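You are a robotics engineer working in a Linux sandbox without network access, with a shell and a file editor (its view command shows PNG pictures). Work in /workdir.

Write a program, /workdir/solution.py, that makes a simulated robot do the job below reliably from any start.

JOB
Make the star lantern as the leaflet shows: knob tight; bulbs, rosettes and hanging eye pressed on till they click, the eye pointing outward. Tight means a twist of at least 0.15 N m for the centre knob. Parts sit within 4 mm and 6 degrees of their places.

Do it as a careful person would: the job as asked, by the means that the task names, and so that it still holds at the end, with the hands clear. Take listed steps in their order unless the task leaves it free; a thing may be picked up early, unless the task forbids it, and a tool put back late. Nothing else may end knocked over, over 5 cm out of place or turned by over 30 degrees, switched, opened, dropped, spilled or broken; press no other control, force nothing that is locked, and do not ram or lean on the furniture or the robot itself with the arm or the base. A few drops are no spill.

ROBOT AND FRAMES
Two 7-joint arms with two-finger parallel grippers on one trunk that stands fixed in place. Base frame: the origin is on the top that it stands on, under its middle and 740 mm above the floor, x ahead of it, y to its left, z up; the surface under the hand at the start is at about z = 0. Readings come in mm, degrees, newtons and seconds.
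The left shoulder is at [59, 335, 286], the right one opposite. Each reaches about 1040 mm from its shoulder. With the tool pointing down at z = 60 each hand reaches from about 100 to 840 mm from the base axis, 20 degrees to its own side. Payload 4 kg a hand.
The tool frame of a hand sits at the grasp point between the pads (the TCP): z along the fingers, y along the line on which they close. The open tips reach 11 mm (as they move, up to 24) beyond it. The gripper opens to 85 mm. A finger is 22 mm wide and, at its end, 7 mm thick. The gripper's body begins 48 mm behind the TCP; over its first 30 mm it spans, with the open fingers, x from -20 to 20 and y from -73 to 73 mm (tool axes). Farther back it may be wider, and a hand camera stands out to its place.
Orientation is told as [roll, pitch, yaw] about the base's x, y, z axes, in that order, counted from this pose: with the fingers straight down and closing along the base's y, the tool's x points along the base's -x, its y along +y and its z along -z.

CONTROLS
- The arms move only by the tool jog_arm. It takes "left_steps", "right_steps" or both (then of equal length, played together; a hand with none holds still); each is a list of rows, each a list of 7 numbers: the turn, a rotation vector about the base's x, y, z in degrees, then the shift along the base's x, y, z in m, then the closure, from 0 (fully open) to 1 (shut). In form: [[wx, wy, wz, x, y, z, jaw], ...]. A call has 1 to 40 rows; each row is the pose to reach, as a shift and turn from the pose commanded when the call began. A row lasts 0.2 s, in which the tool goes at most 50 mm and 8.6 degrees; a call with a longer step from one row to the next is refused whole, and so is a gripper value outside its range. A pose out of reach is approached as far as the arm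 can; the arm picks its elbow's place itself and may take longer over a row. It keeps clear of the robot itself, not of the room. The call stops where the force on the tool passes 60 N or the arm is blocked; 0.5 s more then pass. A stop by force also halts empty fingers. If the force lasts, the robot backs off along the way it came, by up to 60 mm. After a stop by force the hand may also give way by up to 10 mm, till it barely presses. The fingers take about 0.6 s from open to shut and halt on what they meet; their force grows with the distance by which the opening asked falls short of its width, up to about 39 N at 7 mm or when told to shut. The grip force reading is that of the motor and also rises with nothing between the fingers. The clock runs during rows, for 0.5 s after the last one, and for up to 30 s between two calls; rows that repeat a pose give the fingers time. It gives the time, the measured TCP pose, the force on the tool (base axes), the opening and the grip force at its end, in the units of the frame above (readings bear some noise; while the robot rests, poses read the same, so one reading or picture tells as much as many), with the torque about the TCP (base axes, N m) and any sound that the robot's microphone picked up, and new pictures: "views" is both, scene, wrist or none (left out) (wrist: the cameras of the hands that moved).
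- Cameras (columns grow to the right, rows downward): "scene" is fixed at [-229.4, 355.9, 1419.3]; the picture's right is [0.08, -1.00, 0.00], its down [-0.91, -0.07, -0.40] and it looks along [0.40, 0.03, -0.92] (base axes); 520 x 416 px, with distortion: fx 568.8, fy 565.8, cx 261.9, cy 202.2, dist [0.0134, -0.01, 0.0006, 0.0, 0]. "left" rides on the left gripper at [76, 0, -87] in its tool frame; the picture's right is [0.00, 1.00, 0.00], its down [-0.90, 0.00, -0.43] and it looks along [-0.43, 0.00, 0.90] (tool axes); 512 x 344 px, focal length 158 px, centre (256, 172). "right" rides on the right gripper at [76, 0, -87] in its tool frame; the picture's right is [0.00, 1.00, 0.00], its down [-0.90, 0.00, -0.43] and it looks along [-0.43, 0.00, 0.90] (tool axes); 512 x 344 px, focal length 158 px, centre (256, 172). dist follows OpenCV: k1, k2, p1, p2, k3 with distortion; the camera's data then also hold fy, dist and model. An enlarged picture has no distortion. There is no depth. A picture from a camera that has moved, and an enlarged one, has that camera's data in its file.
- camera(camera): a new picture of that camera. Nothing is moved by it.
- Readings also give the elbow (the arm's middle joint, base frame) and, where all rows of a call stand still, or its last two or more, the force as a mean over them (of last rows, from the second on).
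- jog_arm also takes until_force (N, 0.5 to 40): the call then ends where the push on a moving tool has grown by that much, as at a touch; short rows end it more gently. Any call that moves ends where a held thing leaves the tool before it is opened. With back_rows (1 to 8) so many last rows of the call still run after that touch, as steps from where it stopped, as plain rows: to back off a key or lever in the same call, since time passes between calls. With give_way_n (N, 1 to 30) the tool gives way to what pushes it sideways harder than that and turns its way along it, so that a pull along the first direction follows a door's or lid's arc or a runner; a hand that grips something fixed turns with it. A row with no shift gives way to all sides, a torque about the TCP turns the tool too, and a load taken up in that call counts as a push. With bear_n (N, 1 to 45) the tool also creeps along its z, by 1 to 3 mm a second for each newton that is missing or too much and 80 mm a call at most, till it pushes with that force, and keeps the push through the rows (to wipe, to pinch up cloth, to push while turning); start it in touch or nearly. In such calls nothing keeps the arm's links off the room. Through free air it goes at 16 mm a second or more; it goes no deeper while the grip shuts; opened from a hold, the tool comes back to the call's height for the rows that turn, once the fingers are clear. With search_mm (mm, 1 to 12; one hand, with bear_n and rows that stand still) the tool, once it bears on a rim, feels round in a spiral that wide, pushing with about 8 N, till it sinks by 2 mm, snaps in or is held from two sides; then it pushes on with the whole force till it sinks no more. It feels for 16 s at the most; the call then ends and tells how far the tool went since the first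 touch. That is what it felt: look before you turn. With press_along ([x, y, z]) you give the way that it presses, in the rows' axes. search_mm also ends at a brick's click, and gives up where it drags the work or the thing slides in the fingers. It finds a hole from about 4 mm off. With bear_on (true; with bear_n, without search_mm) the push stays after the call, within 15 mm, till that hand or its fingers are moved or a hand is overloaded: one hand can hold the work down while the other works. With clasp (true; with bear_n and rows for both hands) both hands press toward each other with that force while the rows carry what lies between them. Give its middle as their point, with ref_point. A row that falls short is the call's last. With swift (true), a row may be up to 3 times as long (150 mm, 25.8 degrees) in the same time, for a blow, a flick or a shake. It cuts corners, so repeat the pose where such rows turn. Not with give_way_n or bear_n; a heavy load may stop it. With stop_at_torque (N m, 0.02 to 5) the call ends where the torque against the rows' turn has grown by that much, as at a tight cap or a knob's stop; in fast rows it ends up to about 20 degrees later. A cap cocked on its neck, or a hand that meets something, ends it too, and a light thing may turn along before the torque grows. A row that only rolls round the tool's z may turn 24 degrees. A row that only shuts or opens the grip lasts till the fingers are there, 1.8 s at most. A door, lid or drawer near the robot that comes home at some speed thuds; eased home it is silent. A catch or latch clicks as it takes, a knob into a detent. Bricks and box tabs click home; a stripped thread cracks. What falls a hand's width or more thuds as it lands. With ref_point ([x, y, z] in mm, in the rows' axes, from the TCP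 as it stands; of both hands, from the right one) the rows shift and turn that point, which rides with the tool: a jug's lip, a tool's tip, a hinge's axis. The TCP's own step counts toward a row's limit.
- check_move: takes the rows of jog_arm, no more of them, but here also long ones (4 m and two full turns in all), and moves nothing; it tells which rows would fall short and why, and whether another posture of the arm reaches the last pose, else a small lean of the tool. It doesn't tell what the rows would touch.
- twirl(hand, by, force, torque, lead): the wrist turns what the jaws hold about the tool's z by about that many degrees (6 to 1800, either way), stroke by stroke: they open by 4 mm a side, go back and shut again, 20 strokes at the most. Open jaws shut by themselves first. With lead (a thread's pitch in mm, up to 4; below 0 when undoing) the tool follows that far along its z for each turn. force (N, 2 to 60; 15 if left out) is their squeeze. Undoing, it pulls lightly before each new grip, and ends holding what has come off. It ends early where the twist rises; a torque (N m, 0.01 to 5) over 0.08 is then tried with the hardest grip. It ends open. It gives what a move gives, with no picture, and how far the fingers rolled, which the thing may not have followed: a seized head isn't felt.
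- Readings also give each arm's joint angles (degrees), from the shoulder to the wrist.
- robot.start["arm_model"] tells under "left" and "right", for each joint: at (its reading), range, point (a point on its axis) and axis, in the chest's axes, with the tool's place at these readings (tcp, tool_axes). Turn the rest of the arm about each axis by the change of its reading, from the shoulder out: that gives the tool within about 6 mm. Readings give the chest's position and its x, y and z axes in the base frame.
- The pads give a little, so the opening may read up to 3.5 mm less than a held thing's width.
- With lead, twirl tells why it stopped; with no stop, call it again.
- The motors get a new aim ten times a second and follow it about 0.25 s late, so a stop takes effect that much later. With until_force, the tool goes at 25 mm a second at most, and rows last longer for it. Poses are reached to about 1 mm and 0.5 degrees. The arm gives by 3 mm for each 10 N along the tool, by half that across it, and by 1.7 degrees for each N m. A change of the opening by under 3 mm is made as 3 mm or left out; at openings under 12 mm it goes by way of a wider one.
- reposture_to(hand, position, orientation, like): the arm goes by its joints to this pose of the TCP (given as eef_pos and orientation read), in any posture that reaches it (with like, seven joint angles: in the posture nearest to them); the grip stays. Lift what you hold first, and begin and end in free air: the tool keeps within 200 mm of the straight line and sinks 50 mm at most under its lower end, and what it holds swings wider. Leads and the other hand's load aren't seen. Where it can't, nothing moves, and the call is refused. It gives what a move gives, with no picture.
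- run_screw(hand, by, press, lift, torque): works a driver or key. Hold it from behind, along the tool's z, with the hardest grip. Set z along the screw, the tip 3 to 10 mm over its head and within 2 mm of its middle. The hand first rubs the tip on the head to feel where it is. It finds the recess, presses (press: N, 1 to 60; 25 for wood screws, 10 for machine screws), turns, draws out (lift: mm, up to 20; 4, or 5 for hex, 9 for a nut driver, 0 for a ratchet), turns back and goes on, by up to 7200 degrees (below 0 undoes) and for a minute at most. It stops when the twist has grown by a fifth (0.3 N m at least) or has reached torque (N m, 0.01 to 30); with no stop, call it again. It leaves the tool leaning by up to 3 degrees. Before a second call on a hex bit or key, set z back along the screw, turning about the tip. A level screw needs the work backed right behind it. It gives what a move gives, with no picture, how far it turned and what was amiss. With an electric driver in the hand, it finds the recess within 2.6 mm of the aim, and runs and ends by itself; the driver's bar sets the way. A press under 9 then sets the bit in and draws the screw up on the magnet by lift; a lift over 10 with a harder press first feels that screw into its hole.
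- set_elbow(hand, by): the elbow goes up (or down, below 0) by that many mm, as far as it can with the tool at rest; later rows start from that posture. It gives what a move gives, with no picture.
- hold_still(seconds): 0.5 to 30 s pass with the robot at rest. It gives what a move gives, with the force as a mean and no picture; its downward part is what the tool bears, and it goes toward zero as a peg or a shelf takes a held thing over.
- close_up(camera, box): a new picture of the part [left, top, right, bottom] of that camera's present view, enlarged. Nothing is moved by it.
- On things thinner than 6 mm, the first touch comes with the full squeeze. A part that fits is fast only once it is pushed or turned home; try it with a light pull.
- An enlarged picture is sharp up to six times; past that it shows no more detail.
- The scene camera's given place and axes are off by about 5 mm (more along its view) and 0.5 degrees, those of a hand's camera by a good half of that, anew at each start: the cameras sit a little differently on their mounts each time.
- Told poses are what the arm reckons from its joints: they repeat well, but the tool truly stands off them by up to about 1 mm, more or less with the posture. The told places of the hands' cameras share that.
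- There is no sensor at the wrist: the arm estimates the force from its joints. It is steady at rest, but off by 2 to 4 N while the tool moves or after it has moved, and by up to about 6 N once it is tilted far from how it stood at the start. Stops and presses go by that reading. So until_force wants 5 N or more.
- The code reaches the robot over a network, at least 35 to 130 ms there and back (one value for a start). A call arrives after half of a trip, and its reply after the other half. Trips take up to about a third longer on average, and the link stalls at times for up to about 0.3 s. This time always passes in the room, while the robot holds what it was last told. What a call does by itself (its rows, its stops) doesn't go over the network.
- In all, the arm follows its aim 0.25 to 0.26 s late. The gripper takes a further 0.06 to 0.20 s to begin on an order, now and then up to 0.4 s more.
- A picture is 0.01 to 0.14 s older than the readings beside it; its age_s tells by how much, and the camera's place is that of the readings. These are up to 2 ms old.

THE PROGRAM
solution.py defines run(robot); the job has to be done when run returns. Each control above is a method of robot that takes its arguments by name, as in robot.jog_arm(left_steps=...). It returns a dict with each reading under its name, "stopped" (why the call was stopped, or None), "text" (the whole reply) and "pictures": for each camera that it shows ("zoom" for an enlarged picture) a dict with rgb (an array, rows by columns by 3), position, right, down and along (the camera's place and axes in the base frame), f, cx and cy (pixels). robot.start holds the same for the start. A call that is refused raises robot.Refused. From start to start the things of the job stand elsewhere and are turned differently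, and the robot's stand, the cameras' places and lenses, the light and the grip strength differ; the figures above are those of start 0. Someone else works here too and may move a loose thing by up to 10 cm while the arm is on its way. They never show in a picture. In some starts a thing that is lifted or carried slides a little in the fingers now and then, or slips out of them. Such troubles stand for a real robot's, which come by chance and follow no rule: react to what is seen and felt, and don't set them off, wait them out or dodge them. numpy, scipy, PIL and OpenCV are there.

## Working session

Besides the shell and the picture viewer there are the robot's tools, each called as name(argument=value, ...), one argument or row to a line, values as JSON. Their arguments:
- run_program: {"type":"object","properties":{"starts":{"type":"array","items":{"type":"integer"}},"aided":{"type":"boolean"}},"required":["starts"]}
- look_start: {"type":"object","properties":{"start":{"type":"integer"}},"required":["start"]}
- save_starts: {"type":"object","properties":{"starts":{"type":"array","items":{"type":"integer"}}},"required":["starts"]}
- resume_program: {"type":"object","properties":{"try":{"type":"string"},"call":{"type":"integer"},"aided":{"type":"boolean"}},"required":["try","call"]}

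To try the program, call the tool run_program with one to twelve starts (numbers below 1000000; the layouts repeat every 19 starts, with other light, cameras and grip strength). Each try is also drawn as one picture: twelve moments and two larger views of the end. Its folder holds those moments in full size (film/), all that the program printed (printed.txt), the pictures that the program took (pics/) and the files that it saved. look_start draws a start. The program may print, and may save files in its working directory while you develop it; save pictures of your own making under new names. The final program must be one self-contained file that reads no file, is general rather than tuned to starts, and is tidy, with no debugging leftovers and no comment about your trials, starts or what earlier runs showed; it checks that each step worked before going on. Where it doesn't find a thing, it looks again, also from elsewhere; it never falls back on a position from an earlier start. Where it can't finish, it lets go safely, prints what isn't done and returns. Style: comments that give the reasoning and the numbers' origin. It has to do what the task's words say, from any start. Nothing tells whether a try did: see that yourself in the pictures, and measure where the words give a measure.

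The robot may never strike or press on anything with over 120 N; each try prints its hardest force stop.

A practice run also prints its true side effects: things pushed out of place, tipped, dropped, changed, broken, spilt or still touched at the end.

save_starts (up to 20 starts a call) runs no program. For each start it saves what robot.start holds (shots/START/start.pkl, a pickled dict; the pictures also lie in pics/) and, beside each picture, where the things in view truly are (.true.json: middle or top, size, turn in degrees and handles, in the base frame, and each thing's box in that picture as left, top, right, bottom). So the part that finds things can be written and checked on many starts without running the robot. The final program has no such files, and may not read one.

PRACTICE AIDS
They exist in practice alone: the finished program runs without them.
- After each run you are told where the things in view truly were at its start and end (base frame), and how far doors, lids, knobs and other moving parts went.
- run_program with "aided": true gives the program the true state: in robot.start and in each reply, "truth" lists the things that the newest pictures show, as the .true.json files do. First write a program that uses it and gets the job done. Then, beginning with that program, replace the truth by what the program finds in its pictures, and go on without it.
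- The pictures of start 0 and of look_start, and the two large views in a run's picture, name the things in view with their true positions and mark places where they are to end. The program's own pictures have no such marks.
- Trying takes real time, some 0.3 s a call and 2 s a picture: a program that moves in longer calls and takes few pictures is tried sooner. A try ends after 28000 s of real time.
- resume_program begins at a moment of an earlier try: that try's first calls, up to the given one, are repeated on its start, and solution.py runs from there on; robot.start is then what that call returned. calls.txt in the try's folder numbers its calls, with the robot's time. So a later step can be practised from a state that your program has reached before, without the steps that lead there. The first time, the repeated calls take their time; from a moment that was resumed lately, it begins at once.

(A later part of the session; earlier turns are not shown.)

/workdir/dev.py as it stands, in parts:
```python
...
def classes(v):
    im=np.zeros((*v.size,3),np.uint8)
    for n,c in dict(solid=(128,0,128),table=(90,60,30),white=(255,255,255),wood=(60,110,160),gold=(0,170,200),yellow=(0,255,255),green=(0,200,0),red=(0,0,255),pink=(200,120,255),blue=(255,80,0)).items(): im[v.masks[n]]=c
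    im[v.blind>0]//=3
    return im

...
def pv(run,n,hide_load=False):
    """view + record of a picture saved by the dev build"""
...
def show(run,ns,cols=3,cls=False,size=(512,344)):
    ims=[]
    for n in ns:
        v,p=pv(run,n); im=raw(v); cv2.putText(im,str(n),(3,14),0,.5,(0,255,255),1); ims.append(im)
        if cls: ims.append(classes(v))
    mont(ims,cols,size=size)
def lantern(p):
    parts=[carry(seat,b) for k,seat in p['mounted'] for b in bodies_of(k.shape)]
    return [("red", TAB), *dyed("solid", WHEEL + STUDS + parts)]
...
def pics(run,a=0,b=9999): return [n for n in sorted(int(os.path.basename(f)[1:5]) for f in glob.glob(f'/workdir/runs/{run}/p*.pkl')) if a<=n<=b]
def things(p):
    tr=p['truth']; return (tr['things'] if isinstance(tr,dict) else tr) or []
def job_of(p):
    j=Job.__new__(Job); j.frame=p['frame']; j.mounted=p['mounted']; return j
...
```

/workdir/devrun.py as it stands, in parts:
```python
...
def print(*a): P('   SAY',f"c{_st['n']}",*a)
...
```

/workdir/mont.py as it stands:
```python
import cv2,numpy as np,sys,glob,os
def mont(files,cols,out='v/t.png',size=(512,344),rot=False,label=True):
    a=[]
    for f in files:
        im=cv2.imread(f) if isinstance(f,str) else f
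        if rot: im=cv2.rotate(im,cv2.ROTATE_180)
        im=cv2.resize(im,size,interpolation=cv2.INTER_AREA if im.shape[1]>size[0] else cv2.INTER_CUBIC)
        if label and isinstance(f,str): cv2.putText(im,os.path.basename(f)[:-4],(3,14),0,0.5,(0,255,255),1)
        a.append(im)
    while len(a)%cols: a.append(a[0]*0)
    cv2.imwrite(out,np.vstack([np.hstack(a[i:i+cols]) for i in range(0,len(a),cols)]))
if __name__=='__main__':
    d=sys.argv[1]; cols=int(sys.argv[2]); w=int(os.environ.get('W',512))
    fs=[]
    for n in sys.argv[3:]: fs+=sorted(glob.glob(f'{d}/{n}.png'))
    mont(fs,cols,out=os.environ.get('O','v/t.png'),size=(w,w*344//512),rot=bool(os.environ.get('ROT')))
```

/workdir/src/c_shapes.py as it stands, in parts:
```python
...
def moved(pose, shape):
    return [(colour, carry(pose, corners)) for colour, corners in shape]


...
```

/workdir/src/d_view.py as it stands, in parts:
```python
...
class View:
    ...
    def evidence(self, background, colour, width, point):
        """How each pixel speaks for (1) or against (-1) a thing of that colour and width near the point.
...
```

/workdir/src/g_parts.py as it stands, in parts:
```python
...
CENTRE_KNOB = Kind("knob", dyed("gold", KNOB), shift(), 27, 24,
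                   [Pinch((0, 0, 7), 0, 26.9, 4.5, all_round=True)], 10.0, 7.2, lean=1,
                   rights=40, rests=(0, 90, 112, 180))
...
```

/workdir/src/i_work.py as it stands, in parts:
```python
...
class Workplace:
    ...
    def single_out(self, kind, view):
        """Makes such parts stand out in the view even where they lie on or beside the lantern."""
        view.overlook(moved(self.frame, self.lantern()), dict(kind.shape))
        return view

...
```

```bash
cd /workdir; for a in "120 11" "122 11" "112 17" "120 17"; do set -- $a; echo "--- $1 $2"; W=130 ./seg 022_start$1 $2 "SAY|plan|ANYWAY|DROP|RESULT|slide" | head -24; done; cat drop.py
```

```text
--- 120 11
 plan 0.00 right direct | lean 0 str 0.00 intr 0.00 | lean 0 str 0.00 intr 0.00
 DROP knob [ 11.8 -14.7 70.1]
 SAY c698 knob: it slipped in the fingers
 p0720 ANYWAY 0.43 [ 362.7 -121.7 9.5] [ 368.4 -118.5 29. ] tilt 10 head -162 low 17.3
 p0756 ANYWAY 0.65 [ 365.2 -139.3 9.5] [ 369.3 -119.2 29.7] tilt 78 head 147 low 14.5
 plan 45.30 right RESCUE0 [ 420. -280.] tilt 0 | lean 44 str 0.10 intr 2.17 | lean 35 str 0.01 intr 0.00
 SAY c768 knob: the fingers didn't get hold of it
 p0782 ANYWAY 0.51 [ 370.4 -128.8 9.5] [ 368.7 -117. 29. ] tilt 1 head 0 low 19.2
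 p0797 ANYWAY 0.41 [ 368.9 -118.5 9.5] [ 369. -118.3 29.2] tilt 12 head -161 low 17.0
 p0867 ANYWAY 0.00 [ 465.4 -616.5 9.5] [ 451.3 -610.4 19.2] tilt 76 head -55 low 3.9
 p0881 ANYWAY 0.00 [ 456.8 -620.3 9.5] [ 456.5 -614.8 15.5] tilt 71 head 162 low -0.3
 p0895 ANYWAY 0.00 [ 394. -605.6 9.5] [ 371.3 -609.3 16.1] tilt 83 head 24 low 1.6
 p0911 ANYWAY 0.00 [ 364. -601. 9.5] [ 371.2 -611.9 14.4] tilt 67 head -169 low -1.7
 p0932 ANYWAY 0.00 [ 445.2 -600.5 9.5] [ 461.7 -614.3 17.2] tilt 74 head 171 low 1.6
 p0946 ANYWAY 0.00 [ 458.3 -624.3 9.5] [ 457.3 -614.7 16.4] tilt 76 head 161 low 1.0
 p0963 ANYWAY 0.00 [ 374.7 -619.4 9.5] [ 386.1 -616.2 9.7] tilt 52 head 67 low -6.8
 p0980 ANYWAY 0.00 [ 385.5 -627.1 9.5] [ 375.6 -617.2 17.3] tilt 72 head -3 low 1.6
 SAY c1042 knob: it isn't in sight
 RESULT knob GAVEUP 364
--- 122 11
 plan 0.39 left direct | lean 0 str 0.00 intr 0.00 | lean 0 str 0.23 intr 0.00
 DROP knob [ 0.2 0.1 69.5]
 SAY c908 knob: it slipped in the fingers
 p0961 ANYWAY 0.00 [ 523.1 -248.9 9.5] [ 515.3 -245.3 22.5] tilt 63 head 46 low 6.2
 p0977 ANYWAY 0.00 [ 492.7 -243.9 9.5] [ 519.4 -251.2 17.7] tilt 70 head -87 low 1.9
 p1039 ANYWAY 0.00 [ 503.2 -267. 9.5] [ 510. -251. 12.1] tilt 91 head -67 low -1.3
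 p1055 ANYWAY 0.00 [ 501.5 -273. 9.5] [ 521.2 -256.2 15.7] tilt 74 head -110 low 0.1
 p1077 ANYWAY 0.00 [ 258. -261.2 9.5] [ 273.1 -265.9 11.9] tilt 85 head -85 low -2.3
 p1094 ANYWAY 0.00 [ 250. -252.5 9.5] [ 263.2 -249.9 20.3] tilt 56 head -85 low 3.8
 p1111 ANYWAY 0.00 [ 442.5 -251.6 9.5] [ 425.4 -259.4 14.1] tilt 68 head 82 low -1.9
 p1142 ANYWAY 0.00 [ 521.1 -268.9 9.5] [ 507.6 -263.5 9.4] tilt 89 head 41 low -4.3
 p1158 ANYWAY 0.00 [ 413.2 -247.5 9.5] [ 434.1 -265.8 11.8] tilt 85 head -91 low -2.4
 p1173 ANYWAY 0.00 [ 291.6 -943.4 9.5] [ 296. -931.6 22.1] tilt 89 head -26 low 8.5
 p1189 ANYWAY 0.00 [ 276.7 -949.6 9.5] [ 279.4 -921.5 15.6] tilt 69 head -3 low -0.3
 p1279 ANYWAY 0.00 [ 418.2 -265.1 9.5] [ 434.5 -266.2 15.2] tilt 63 head -169 low -1.1
 p1309 ANYWAY 0.00 [ 410.9 -266.2 9.5] [ 426.2 -251.1 10.7] tilt 90 head 74 low -2.8
 p1323 ANYWAY 0.00 [ 518.8 -243.1 9.5] [ 508.3 -266.8 14.5] tilt 93 head 100 low 1.1
 p1339 ANYWAY 0.00 [ 493.3 -242.3 9.5] [ 514.6 -251. 12.6] tilt 92 head -135 low -0.9
 SAY c1339 knob: it isn't in sight
 RESULT knob GAVEUP 451
--- 112 17
 plan 0.33 left direct | lean 20 str 0.09 intr 0.00 | lean 20 str 0.08 intr 0.00
 DROP eye [179.3 0.5 44. ]
 SAY c1254 eye: it slipped in the fingers
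 p1272 ANYWAY 1.37 [ 575.6 -103.4 7.1] [ 577.5 -101.8 11.3] tilt 90 head 17 low -0.3
 plan 137.60 right RESCUE1 [ 528. -240.] tilt 0 | lean 55 str 0.02 intr 3.83 | lean 35 str 0.09 intr 0.00
 slide? [14. 0. 0.] part [180.7 -49.3 11.4]
 p1301 ANYWAY 1.31 [575.3 -99.7 7.1] [ 578. -102. 11.9] tilt 89 head 15 low -0.2
 plan 137.71 right RESCUE1 [ 528. -240.] tilt 0 | lean 55 str 0.02 intr 3.83 | lean 35 str 0.09 intr 0.00
 SAY c1318 eye: the fingers didn't get hold of it
 p1334 ANYWAY 1.43 [574.5 -98.3 7.1] [ 577.4 -100.9 11.6] tilt 90 head 15 low -0.3
 plan 116.06 left RESCUE1 [ 536.6 -228. ] tilt 50 | lean 14 str 0.01 intr 3.50 | lean 40 str 0.05 intr 0.00
 SAY c1346 eye: the fingers didn't get hold of it
 p1361 ANYWAY 1.28 [ 575.3 -100.6 7.1] [ 578. -101.9 12.1] tilt 89 head 15 low 0.0
 plan 137.77 right RESCUE1 [ 550.4 -234. ] tilt 0 | lean 55 str 0.14 intr 3.83 | lean 35 str 0.03 intr 0.00
 SAY c1373 eye: the fingers didn't get hold of it
 p1390 ANYWAY 1.41 [574.7 -98.5 7.1] [ 577.4 -100.7 11.8] tilt 89 head 15 low -0.1
 plan 137.92 right RESCUE1 [ 528. -241.5] tilt 20 | lean 32 str 0.02 intr 3.83 | lean 40 str 0.10 intr 0.00
 SAY c1398 eye: the fingers didn't get hold of it
 p1414 ANYWAY 1.42 [574.4 -98.6 7.1] [ 577.2 -100.8 11.6] tilt 89 head 15 low -0.3
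 plan 116.07 right RESCUE1 [ 528. -243.4] tilt 50 | lean 13 str 0.08 intr 3.50 | lean 40 str 0.02 intr 0.00
 SAY c1422 eye: the fingers didn't get hold of it
 p1437 ANYWAY 1.43 [574.3 -98.4 7.1] [ 577.3 -100.8 11.7] tilt 89 head 15 low -0.2
 plan 116.10 right RESCUE1 [ 528. -242.9] tilt 40 | lean 13 str 0.07 intr 3.50 | lean 50 str 0.13 intr 0.00
 SAY c1446 eye: the fingers didn't get hold of it
--- 120 17
 plan 5.56 right RELAY1 [ 390.4 -326. ] | lean 35 str 0.83 intr 0.00 | lean 35 str 0.01 intr 0.00
 plan 0.24 right direct | lean 20 str 0.01 intr 0.00 | lean 20 str 0.09 intr 0.00
 DROP eye [179.2 -0.2 57.1]
 SAY c1747 eye: it slipped in the fingers
 p1766 ANYWAY 1.45 [526.3 -55.6 7.1] [525.8 -56.6 6.8] tilt 166 head 4 low 0.6
 plan 11.73 right RESCUE0 [440.6 91.2] tilt 80 | lean 16 str 0.10 intr 0.83 | lean 70 str 0.10 intr 0.00
 slide? [ 2.4 -13.8 0. ] part [184.6 33.7 6.7]
 p1796 ANYWAY 1.47 [526.9 -57.2 7.1] [526.3 -56.6 5.8] tilt 165 head 4 low -0.4
 plan 17.26 left RESCUE0 [ 477.6 -240. ] tilt 80 | lean 17 str 0.07 intr 1.13 | lean 70 str 0.13 intr 0.22
 slide? [ 2.4 -13.8 0. ] part [184.7 34.4 5.7]
 p1826 ANYWAY 1.46 [526.4 -56.6 7.1] [525.6 -56.8 7. ] tilt 166 head 3 low 0.8
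 plan 11.73 right RESCUE0 [440.6 91.2] tilt 80 | lean 16 str 0.10 intr 0.83 | lean 70 str 0.10 intr 0.00
 slide? [-4.9 27.6 0. ] part [184.5 34. 6.8]
 p1856 ANYWAY 1.46 [526.6 -56.6 7.1] [525.8 -56.7 6.8] tilt 166 head 3 low 0.6
 plan 11.74 left RESCUE0 [ 477.6 -240. ] tilt 80 | lean 16 str 0.07 intr 0.83 | lean 70 str 0.13 intr 0.22
 slide? [ 2.4 -13.8 0. ] part [184.2 34.1 6.7]
 p1886 ANYWAY 1.44 [526.4 -57. 7.1] [526. -56.6 5.8] tilt 166 head 4 low -0.5
 plan 13.89 left RESCUE0 [444.4 89. ] tilt 180 | lean 4 str 0.09 intr 0.74 | lean 15 str 0.00 intr 0.00
 slide? [ 2.4 -13.8 0. ] part [184.9 34.6 5.6]
 p1916 ANYWAY 1.46 [526.7 -56.9 7.1] [525.8 -56.9 6.7] tilt 166 head 3 low 0.5
 plan 11.74 left RESCUE0 [ 477.6 -240. ] tilt 80 | lean 16 str 0.07 intr 0.83 | lean 70 str 0.13 intr 0.22
 slide? [-4.9 27.6 0. ] part [184.3 34. 6.5]
 p1946 ANYWAY 1.46 [526.7 -56.7 7.1] [526.2 -56.7 5.8] tilt 166 head 4 low -0.4
 plan 15.72 left RESCUE0 [ 477.6 -240. ] tilt 80 | lean 16 str 0.07 intr 1.05 | lean 70 str 0.13 intr 0.22

# ---- dev only: fault injection ----
import random as _rn
_st['cap']=2000
_tk0=Job.take
def _take(s,kind,plan):
    _st['drop']=None; _tk0(s,kind,plan); i=len(s.mounted)
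    if 'rng' not in _st: _st['rng']=_rn.Random(int(abs(s.frame[0,3]*1e4)))
    g=_st['rng']; again=_st.get('dropped')==i
    p=0.1 if again else PD.get(kind.name,PD['point'])
    if plan.direct and g.random()<p:
        _st['drop']=(carry(plan.goal,[0,0,kind.mouth+20]),g.uniform(3,30) if g.random()<.4 else g.uniform(30,200))
PD=dict(point=.25,bulb=.35,flower=.7,knob=.8,rosette=.3,eye=.7)
Job.take=_take
_pl0=Hand.play
def _play(h,poses,**o):
    j=_st['job']; d=_st.get('drop')
    if d and j.load and j.load.hand is h and not o:
        for i,p in enumerate(poses):
            if length((p@j.load.held)[:3,3]-d[0])<d[1]:
                _st['drop']=None; _st['dropped']=len(j.mounted)
                if i:
                    r=_pl0(h,poses[:i])
                    if r['stopped']: return r
                h.set_opening(h.width+9); _pl0(h,[p,p]); P('   DROP',j.load.kind.name,carry(inverse(j.frame),j.load.kind.middle(j.load.pose)))
                h.jaw=1.0; r=_pl0(h,[h.aim]*3); h.resync(); return dict(r,stopped='left the tool')
    return _pl0(h,poses,**o)
Hand.play=_play
class _Over(Exception): pass
_fd0=Job.find
def _find(s,kind):
    if _st['n']-_st['n0']>330: raise _Over
    return _fd0(s,kind)
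Job.find=_find
_ps0=Job.persist
def _persist(s,what,step,*a):
    _st['n0']=_st['n']
    try: ok=_ps0(s,what,step,*a)
    except _Over: ok=False
    if len(a)==2:
        if _st.get('dropped')==len(s.mounted)-ok or not ok: P('   RESULT',what,'ok' if ok else 'GAVEUP',_st['n']-_st['n0'])
        if not ok:
            s.mounted.append(a); s.placed=None; s.restack()
            for h in s.hands: h.shunned.clear()
        return True
    return ok
Job.persist=_persist
```

```bash
cd /workdir; ./p <<'E'
for run,n in (('022_start117',926),('022_start120',720),('022_start122',915)):
    ns=pics(run,n-12,n+12); print(run,ns)
    for m in ns[:6]:
        v,p=pv(run,m); print(m,p['frame'][:3,3],[(t['name'],t['centre'],t.get('size')) for t in things(p) if 'knob' in t['name']])
E
tail -3 runs/022_start117/log.txt | cut -c1-300; ls runs/022_start117 | grep -v '^p' | head
```

```text
022_start117 [914, 925, 926, 930, 931, 936, 937]
914 [395.24 460.18   0.48] []
925 [395.24 460.18   0.48] []
926 [395.02 460.42  -0.11] []
930 [395.02 460.42  -0.11] []
931 [394.87 459.76   0.25] []
936 [394.87 459.76   0.25] []
022_start120 [709, 710, 714, 720, 728, 729]
709 [343.52 -89.09  -0.14] []
710 [342.6  -89.35   0.53] []
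714 [342.6  -89.35   0.53] []
720 [342.6  -89.35   0.53] []
728 [342.6  -89.35   0.53] []
729 [342.6  -89.35   0.53] []
022_start122 [903, 914, 915, 919, 920, 925, 926]
903 [395.09 260.13   0.02] []
914 [395.09 260.13   0.02] []
915 [394.14 259.39  -0.39] []
919 [394.14 259.39  -0.39] []
920 [393.8  259.9    0.08] []
925 [393.8  259.9    0.08] []
   c1585 t2284 jog_a {'bear_n': 14} [0.2 0.3 0.7] F [-3.2, -2.5, 13.6] Mz 0.19 w 17.9 26.9  
   c1586 t2285 jog_a {'bear_n': 19} [ 0.1  0.2 -0.4] F [-4.7, -3.6, 17.5] Mz 0.07 w 17.9 27.6  ['heard: snap']
END 18 c1592 t2296 frame [390.9 459.3] 0.4 cpu 160 elbow 297.9
calls.txt
film
film.png
log.txt
solution.py
state1123.pk
state120.pk
state1298.pk
state1329.pk
state1350.pk
```

```bash
cd /workdir; ./p <<'E'
ims=[]
for run,ns in (('022_start117',(925,926,931)),('022_start120',(710,720,729)),('022_start122',(914,915,920))):
    for m in ns:
        v,p=pv(run,m); im=raw(v); cv2.putText(im,run[-3:]+' '+str(m),(3,14),0,.5,(0,255,255),1); ims.append(im)
mont(ims,3,size=(512,344))
E
```

```text
(no output)
```

View /workdir/v/t.png

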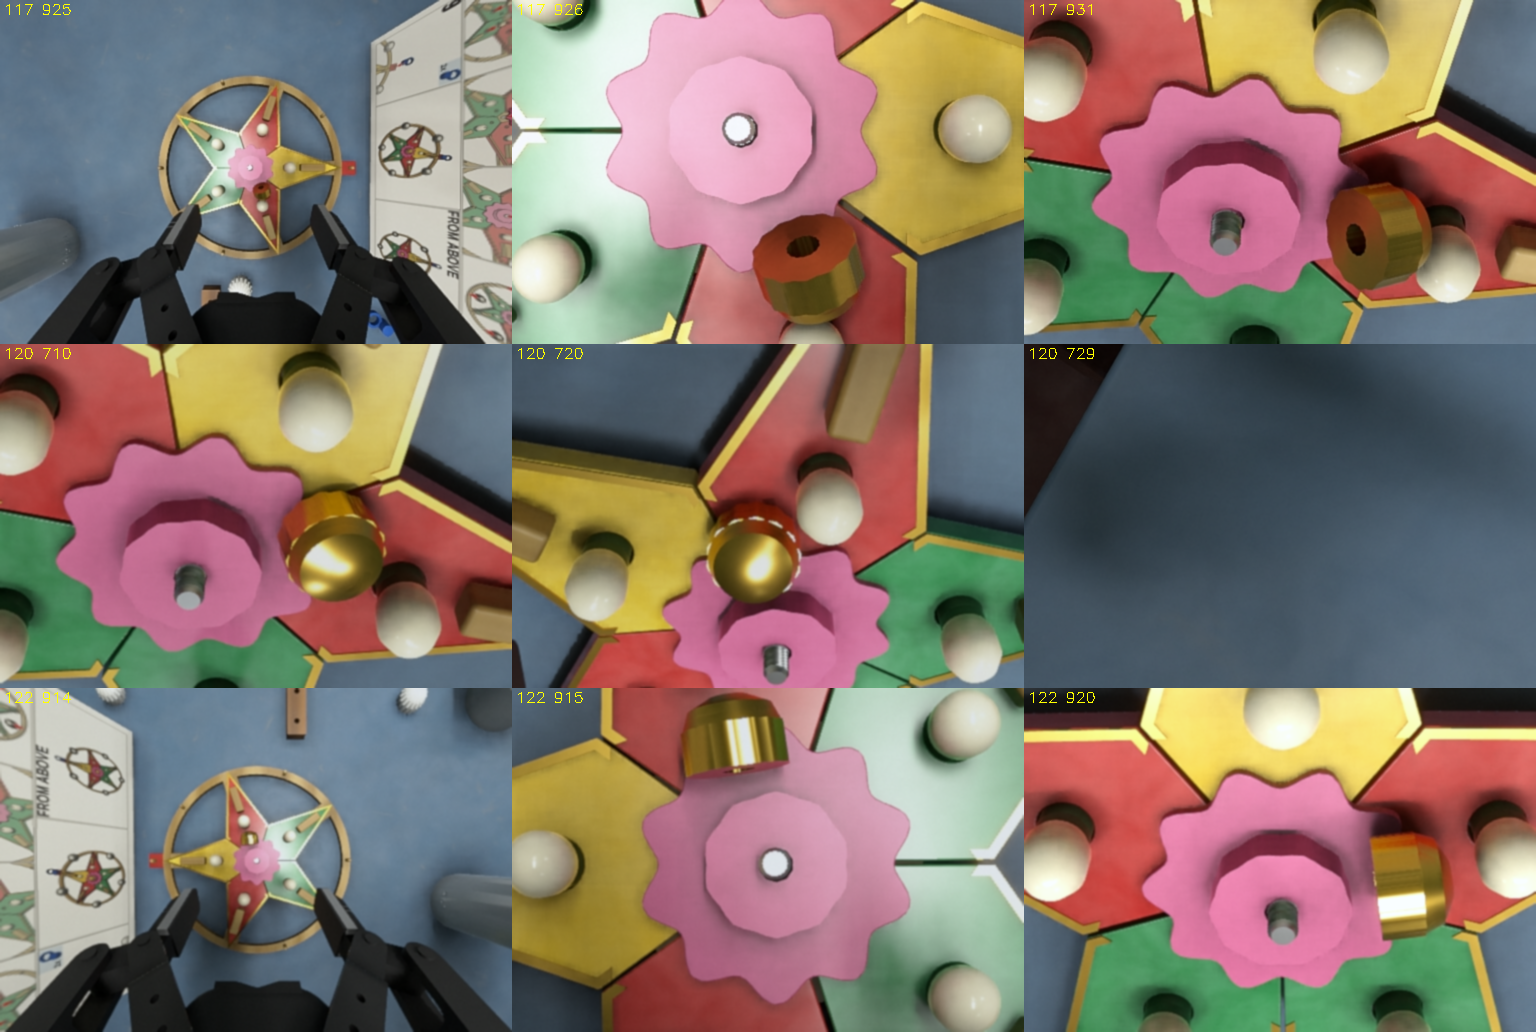

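```bash
cd /workdir; grep -n "def evi" -A22 dev.py | head -50; ./p <<'E'
ims=[]
k=CENTRE_KNOB
for run,ns in (('022_start117',(926,931)),('022_start120',(710,720)),('022_start122',(915,920))):
    for m in ns:
        v,p=pv(run,m); j=job_of(p); L=moved(j.frame,j.lantern())
        ims.append(classes(v))
        e=v.evidence(L,'gold',27,j.frame[:3,3]); ims.append(cv2.cvtColor(np.uint8(127+127*e),cv2.COLOR_GRAY2BGR))
        j.single_out(k,v); ims.append(classes(v))
mont(ims,6,size=(300,202))
E
```

```text
122:def evi(i):
123-    o=evl()[i]; k=KN[o['kind']]; vs,mid,_,p=event(o['run'],o['n'],k); return vs,mid,k,p,o
124-def crop(v,im,mid,span):
125-    c=v.project(mid); r=span/2*v.scale(mid); s=240/(2*r)
126-    return cv2.warpAffine(im,np.array([[s,0,120-s*c[0]],[0,s,120-s*c[1]]]),(240,240))
127-def showev(ids,poses=None,cls=True):
128-    ims=[]
129-    for j,i in enumerate(ids):
130-        vs,mid,k,p,o=evi(i); c=np.array(o['t']['centre']) if o['t'] else o['got']; row=[]
131-        for v in vs:
132-            im=raw(v)
133-            if poses is not None: wire(v,im,bodies_of(moved(poses[j],k.shape)))
134-            row.append(crop(v,im,c,k.size+40))
135-        cv2.putText(row[0],str(i),(3,14),0,.5,(0,255,255),1)
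136-        if cls: row+=[crop(v,classes(v),c,k.size+40) for v in vs]
137-        ims+=row
138-    mont(ims,6,size=(240,240))
```

View /workdir/v/t.png

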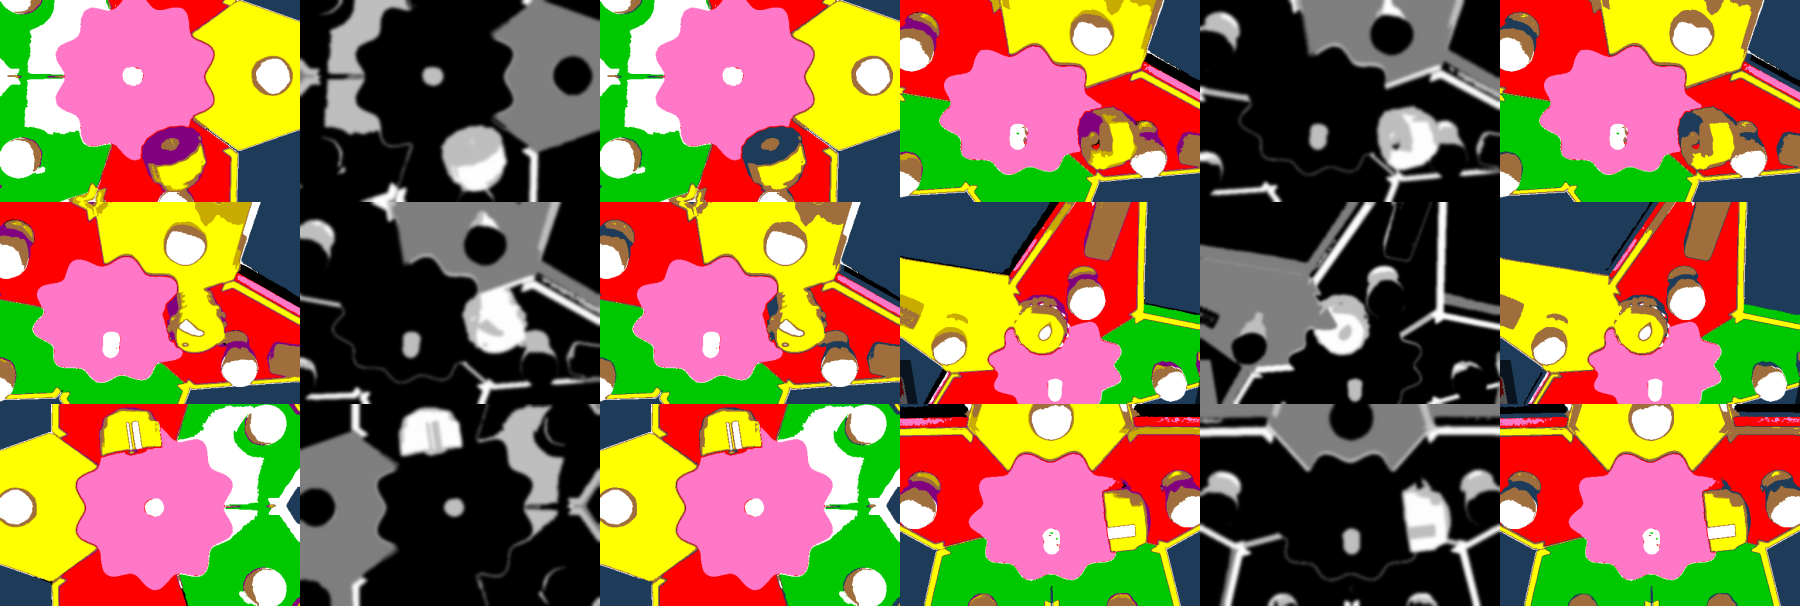

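```bash
cd /workdir; cat src/h_plan.py; ./p <<'E'
print(pics('022_start112',1254,1320))
show('022_start112',[1262,1263,1267,1272,1301,1311][:0]+pics('022_start112',1254,1320)[-12:][::2]+pics('022_start112',1254,1272)[-3:])
E
```

```text
# ---------------------------------------------------------------------------------------------
# Choosing hand, grip and way
# ---------------------------------------------------------------------------------------------

# The fingers come down this much wider than a part, and let go of it by as much.
SPREAD = 9.0
# Setting a part down and taking it anew costs as much as a pose halfway to the arm's limits.
RELAY_COST = 1.4


@dataclass
class Plan:
    cost: float
    hand: Hand
    start: np.ndarray  # the part on the table; of a round part, the turn that suits the hand
    pinch: Pinch
    grip: np.ndarray   # the tool in the part's frame
    goal: np.ndarray   # the part on its seat, or on the spot from which it is taken anew
    direct: bool


def lean_of(poses):
    return np.degrees(np.arccos(np.clip(-poses[..., 2, 2], -1, 1)))


def effort(table, hand, poses, balls):
    """The cost of tool poses: 0 if easy and clear, 4 at the limit of the arm or of the room."""
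    cost = sum(bad + 3 * bad ** 2 for bad in (hand.strain(poses), table.intrusion(poses, balls)))
    for pose in hand.shunned:
        near = np.linalg.norm(poses[..., :3, 3] - pose[:3, 3], axis=-1) < 80
        cost = cost + 20 * (near & ((poses[..., :3, :3] * pose[:3, :3]).sum((-1, -2)) > 2.9))
    return cost


def grip_costs(table, hand, poses, grips, width):
    """The cost of each grip (last index) with the part at each of the poses."""
    tools = poses[..., None, :, :] @ grips
    return effort(table, hand, tools, hand_balls(width + SPREAD)) + (lean_of(tools) / 100) ** 2


def spots_for(table, kind, near):
    """Poses in which the part could be laid on the table; the index runs over spots, then headings."""
    spots = table.free_spots(kind.size / 2 + 30)
    spots = spots[np.argsort(np.linalg.norm(spots[:, :2] - near[:2], axis=1))][:120:2]
    turned = np.array([turn(z=yaw) @ kind.lying for yaw in range(0, 360, 30)])
    return np.array([shift(*spot) @ turned for spot in spots])


def resting_places(table, hand, kind, pinch, grips, near):
    """Poses in which the part could be let go of on a free spot, and the cost of each with each grip.

    The hand can turn a part over by some 100 degrees. That leaves a flat one so little tipped that
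    it falls on its base; a round one would roll back, so it is rested on its shoulder in between.
    """
    spots, jaws = spots_for(table, kind, near), kind.jaws(pinch)
    spots = spots[::len(spots) // 15 + 1]
    tilts = {tilt: tilt / 50 + 0.15 * max(tilt - kind.rights, 0) for tilt in (0, 20, 40, 50, 60, 70, 80)}
    tilts.update({rest + 3: 3.3 for rest in kind.rests[2:3]})
    tilts = {180: 8.0, **tilts, **{-tilt: cost for tilt, cost in tilts.items()}}
    poses, costs = [], []
    for tilt in tilts if pinch.all_round else [0]:
        tipped = jaws @ turn(y=tilt) @ inverse(jaws)
        poses.append(shift(z=-carry(kind.lying @ tipped, kind.corners)[:, 2].min()) @ spots @ tipped)
        costs.append(grip_costs(table, hand, shift(z=3) @ poses[-1], grips, pinch.width)
                     + tilts[tilt] + np.linspace(0, 0.5, len(spots))[:, None, None])
    return np.reshape(poses, (-1, 4, 4)), np.reshape(costs, (-1, len(grips)))


def rescue_plan(table, hands, kind, pose):
    """The cheapest way to take a part that has fallen over, or on to something, and lay it on a free spot."""
    starts, plans = kind.variants(pose), []
    for hand, (number, pinch) in itertools.product(hands, enumerate(kind.pinches)):
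        grips = kind.grips(pinch, fallen=True)
        # With the closing line aslant, one finger would come down on the part rather than beside it.
        aslant = (starts @ kind.jaws(pinch))[:, 2, 1, None]
        taking = grip_costs(table, hand, starts, grips, pinch.width) + 8 * aslant ** 2 + 0.6 * number
        # Getting it out comes first; on a free spot there is room to turn it over.
        taking += 6 * table.intrusion(starts[:, None] @ grips, hand_balls(pinch.width + SPREAD)) ** 2
        fair = np.flatnonzero(taking.min(0) < taking.min() + 4)
        goals, laying = resting_places(table, hand, kind, pinch, grips[fair], pose[:3, 3])
        total = laying + taking.min(0)[fair]
        goal, grip = np.unravel_index(total.argmin(), total.shape)
        plans.append(Plan(total.min(), hand, starts[taking[:, fair[grip]].argmin()], pinch, grips[fair[grip]],
                          goals[goal], False))
    return min(plans, key=lambda plan: plan.cost)


def rim_in_sight(hand, tools, frame):
    """The share of the frame's rim that is in the camera's picture, and beside the gripper there."""
    cameras = tools @ hand.camera
    rim = carry(frame, lathe([(148, 8)]))
    x, y, z = np.moveaxis((rim - cameras[..., None, :3, 3]) @ cameras[..., :3, :3], -1, 0)
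    return ((np.abs(x) < 1.6 * z) & (y > -z) & (y < 0.45 * np.abs(x))).mean(-1)


def choose_plan(table, hands, kind, pose, frame, seat):
    """The cheapest way to bring the part from its pose to its seat, if need be by way of a free spot."""
    def costs(hand, poses, pinch=kind.pinches[0]):
        return grip_costs(table, hand, poses, kind.grips(pinch), pinch.width)

    def cheapest(hand, pinch, goals, ending, direct):
        # Other things being equal, the hand that is out keeps working.
        taking = costs(hand, starts, pinch) + 0.15 * hand.parked
        total = taking.min(0) + ending
        best = np.unravel_index(total.argmin(), total.shape)
        return Plan(total[best], hand, starts[taking[:, best[-1]].argmin()], pinch, kind.grips(pinch)[best[-1]],
                    goals[best[:-1]], direct)

    starts, seats = kind.variants(pose) if kind.upright else pose[None], kind.variants(frame @ seat)
    tools = seats[:, None] @ kind.grips(kind.pinches[0])
    lean = lean_of(tools)
    # From over the seat the camera has to see a fifth of the rim, to measure the frame.
    setting = {hand: costs(hand, seats) + (lean / 110) ** 2 + 99 * (lean > kind.lean)
               + 6 * np.maximum(1 - rim_in_sight(hand, shift(z=30) @ tools, frame) / 0.2, 0) for hand in hands}
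    plans = [cheapest(hand, kind.pinches[0], seats, setting[hand], True) for hand in hands]
    if min(plan.cost for plan in plans) > RELAY_COST:
        spots = spots_for(table, kind, (pose[:3, 3] + seats[0, :3, 3]) / 2)
        onward = np.min([(costs(hand, spots) + setting[hand].min(0)).min(-1) for hand in hands], 0)
        if len(starts) > 1:
            # A round part can be taken anew in any turn.
            onward[:] = onward.min(1, keepdims=True)
        onward += RELAY_COST + np.linspace(0, 0.3, len(spots))[:, None]
        plans += [cheapest(hand, pinch, spots, costs(hand, spots, pinch) + onward[..., None] + 0.6 * number, False)
                  for hand in hands for number, pinch in enumerate(kind.pinches)]
    return min(plans, key=lambda plan: plan.cost)


def freeing_slide(table, frame, kind, pose, slid):
    """The slide of the frame that best makes room for the fingers round a part beside it; or None.

    `slid` is the sum of the earlier slides: the frame stays within 32 mm of its place.
    """
    corners = carry(pose, kind.corners)
    foot = corners[corners[:, 2] < corners[:, 2].min() + 3].mean(0)
    if foot[2] > 7 or length(foot[:2] - frame[:2, 3]) > 180 + kind.size / 2:
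        return None
    slides = np.vstack([np.zeros(3), lathe([(7, 0), (14, 0), (21, 0), (28, 0)], sides=18)])
    # On the map, a slide of the frame is the opposite slide of the part.
    shifts = np.array([shift(*-slide) for slide in slides])
    costs = np.full(len(slides), 9.0)
    for number, pinch in enumerate(kind.pinches):
        tools = (kind.variants(pose)[::2, None] @ kind.grips(pinch, fallen=True)).reshape(-1, 4, 4)
        tools = tools[(lean_of(tools) < 25) & (np.abs(tools[:, 2, 1]) < 0.3)]
        tight = table.intrusion(shifts[:, None] @ tools, hand_balls(pinch.width + SPREAD + 6))
        costs = np.minimum(costs, tight.min(1, initial=9) + 0.3 * number)
    room = table.distances[0][table.cell(foot - slides)]
    rims = carry(frame, lathe([(158, 0)], sides=72)) + slides[:, None]
    costs += (5 * (~table.bare[table.cell(rims)]).mean(1) + np.linalg.norm(slides, axis=1) / 100 - room.clip(0, 25) / 25
              + 9 * ((room < min(room[0], 12)) | (np.linalg.norm(slid + slides, axis=1) > 32)))
    return slides[costs.argmin()] if costs.min() < costs[0] - 0.25 else None


def viewpoints(hand, point, distance, lean):
    """Tool poses, one every 30 degrees round, with the point in the middle of the camera's picture."""
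    tools = [tool_at((0, 0, 0), yaw, lean) for yaw in range(0, 360, 30)]
    return np.array([shift(*point - carry(tool @ hand.camera, [0, 0, distance])) @ tool for tool in tools])


def way_over(table, hand, goal, joints, balls):
    """Poses from above the hand to above the goal, as low as is safely clear of everything.

    The tool turns as it would if the joints went straight to theirs, so that the wrist isn't wound
    against its stops. It goes on the arc that they would make, straight, or bowed the other way.
    """
    count = int(np.abs(joints - hand.joints).max() / 2) + 2
    arc = np.array([hand.pose_at(posture) for posture in np.linspace(hand.joints, joints, count)])
    arc[[0, -1]] = hand.aim, goal
    line = np.linspace(hand.aim[:3, 3], goal[:3, 3], count)
    floor = Table.LOW + 10 + (balls[:, 3] - arc[:, 2, :3] @ balls[:, :3].T).max()
    choices = []
    for bow, sloping, rise in itertools.product((1, 0, -1), (False, True), (0, 40, 80, 130, 180, 240)):
        way = arc.copy()
        way[:, :3, 3] = line + bow * (arc[:, :3, 3] - line)
        way[:, 2, 3] = np.maximum(line[:, 2] if sloping else line[:, 2].max(), floor + rise)
        cost = 2 * hand.strain(way).max() ** 2 + 8 * table.intrusion(way, balls).max() ** 2
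        choices.append((cost + rise / 150 + 0.3 * sloping + 0.1 * (1 - bow), way))
    return min(choices, key=lambda choice: choice[0])[1]


[1261, 1262, 1263, 1267, 1272, 1276, 1287, 1291, 1292, 1296, 1301, 1314]
```

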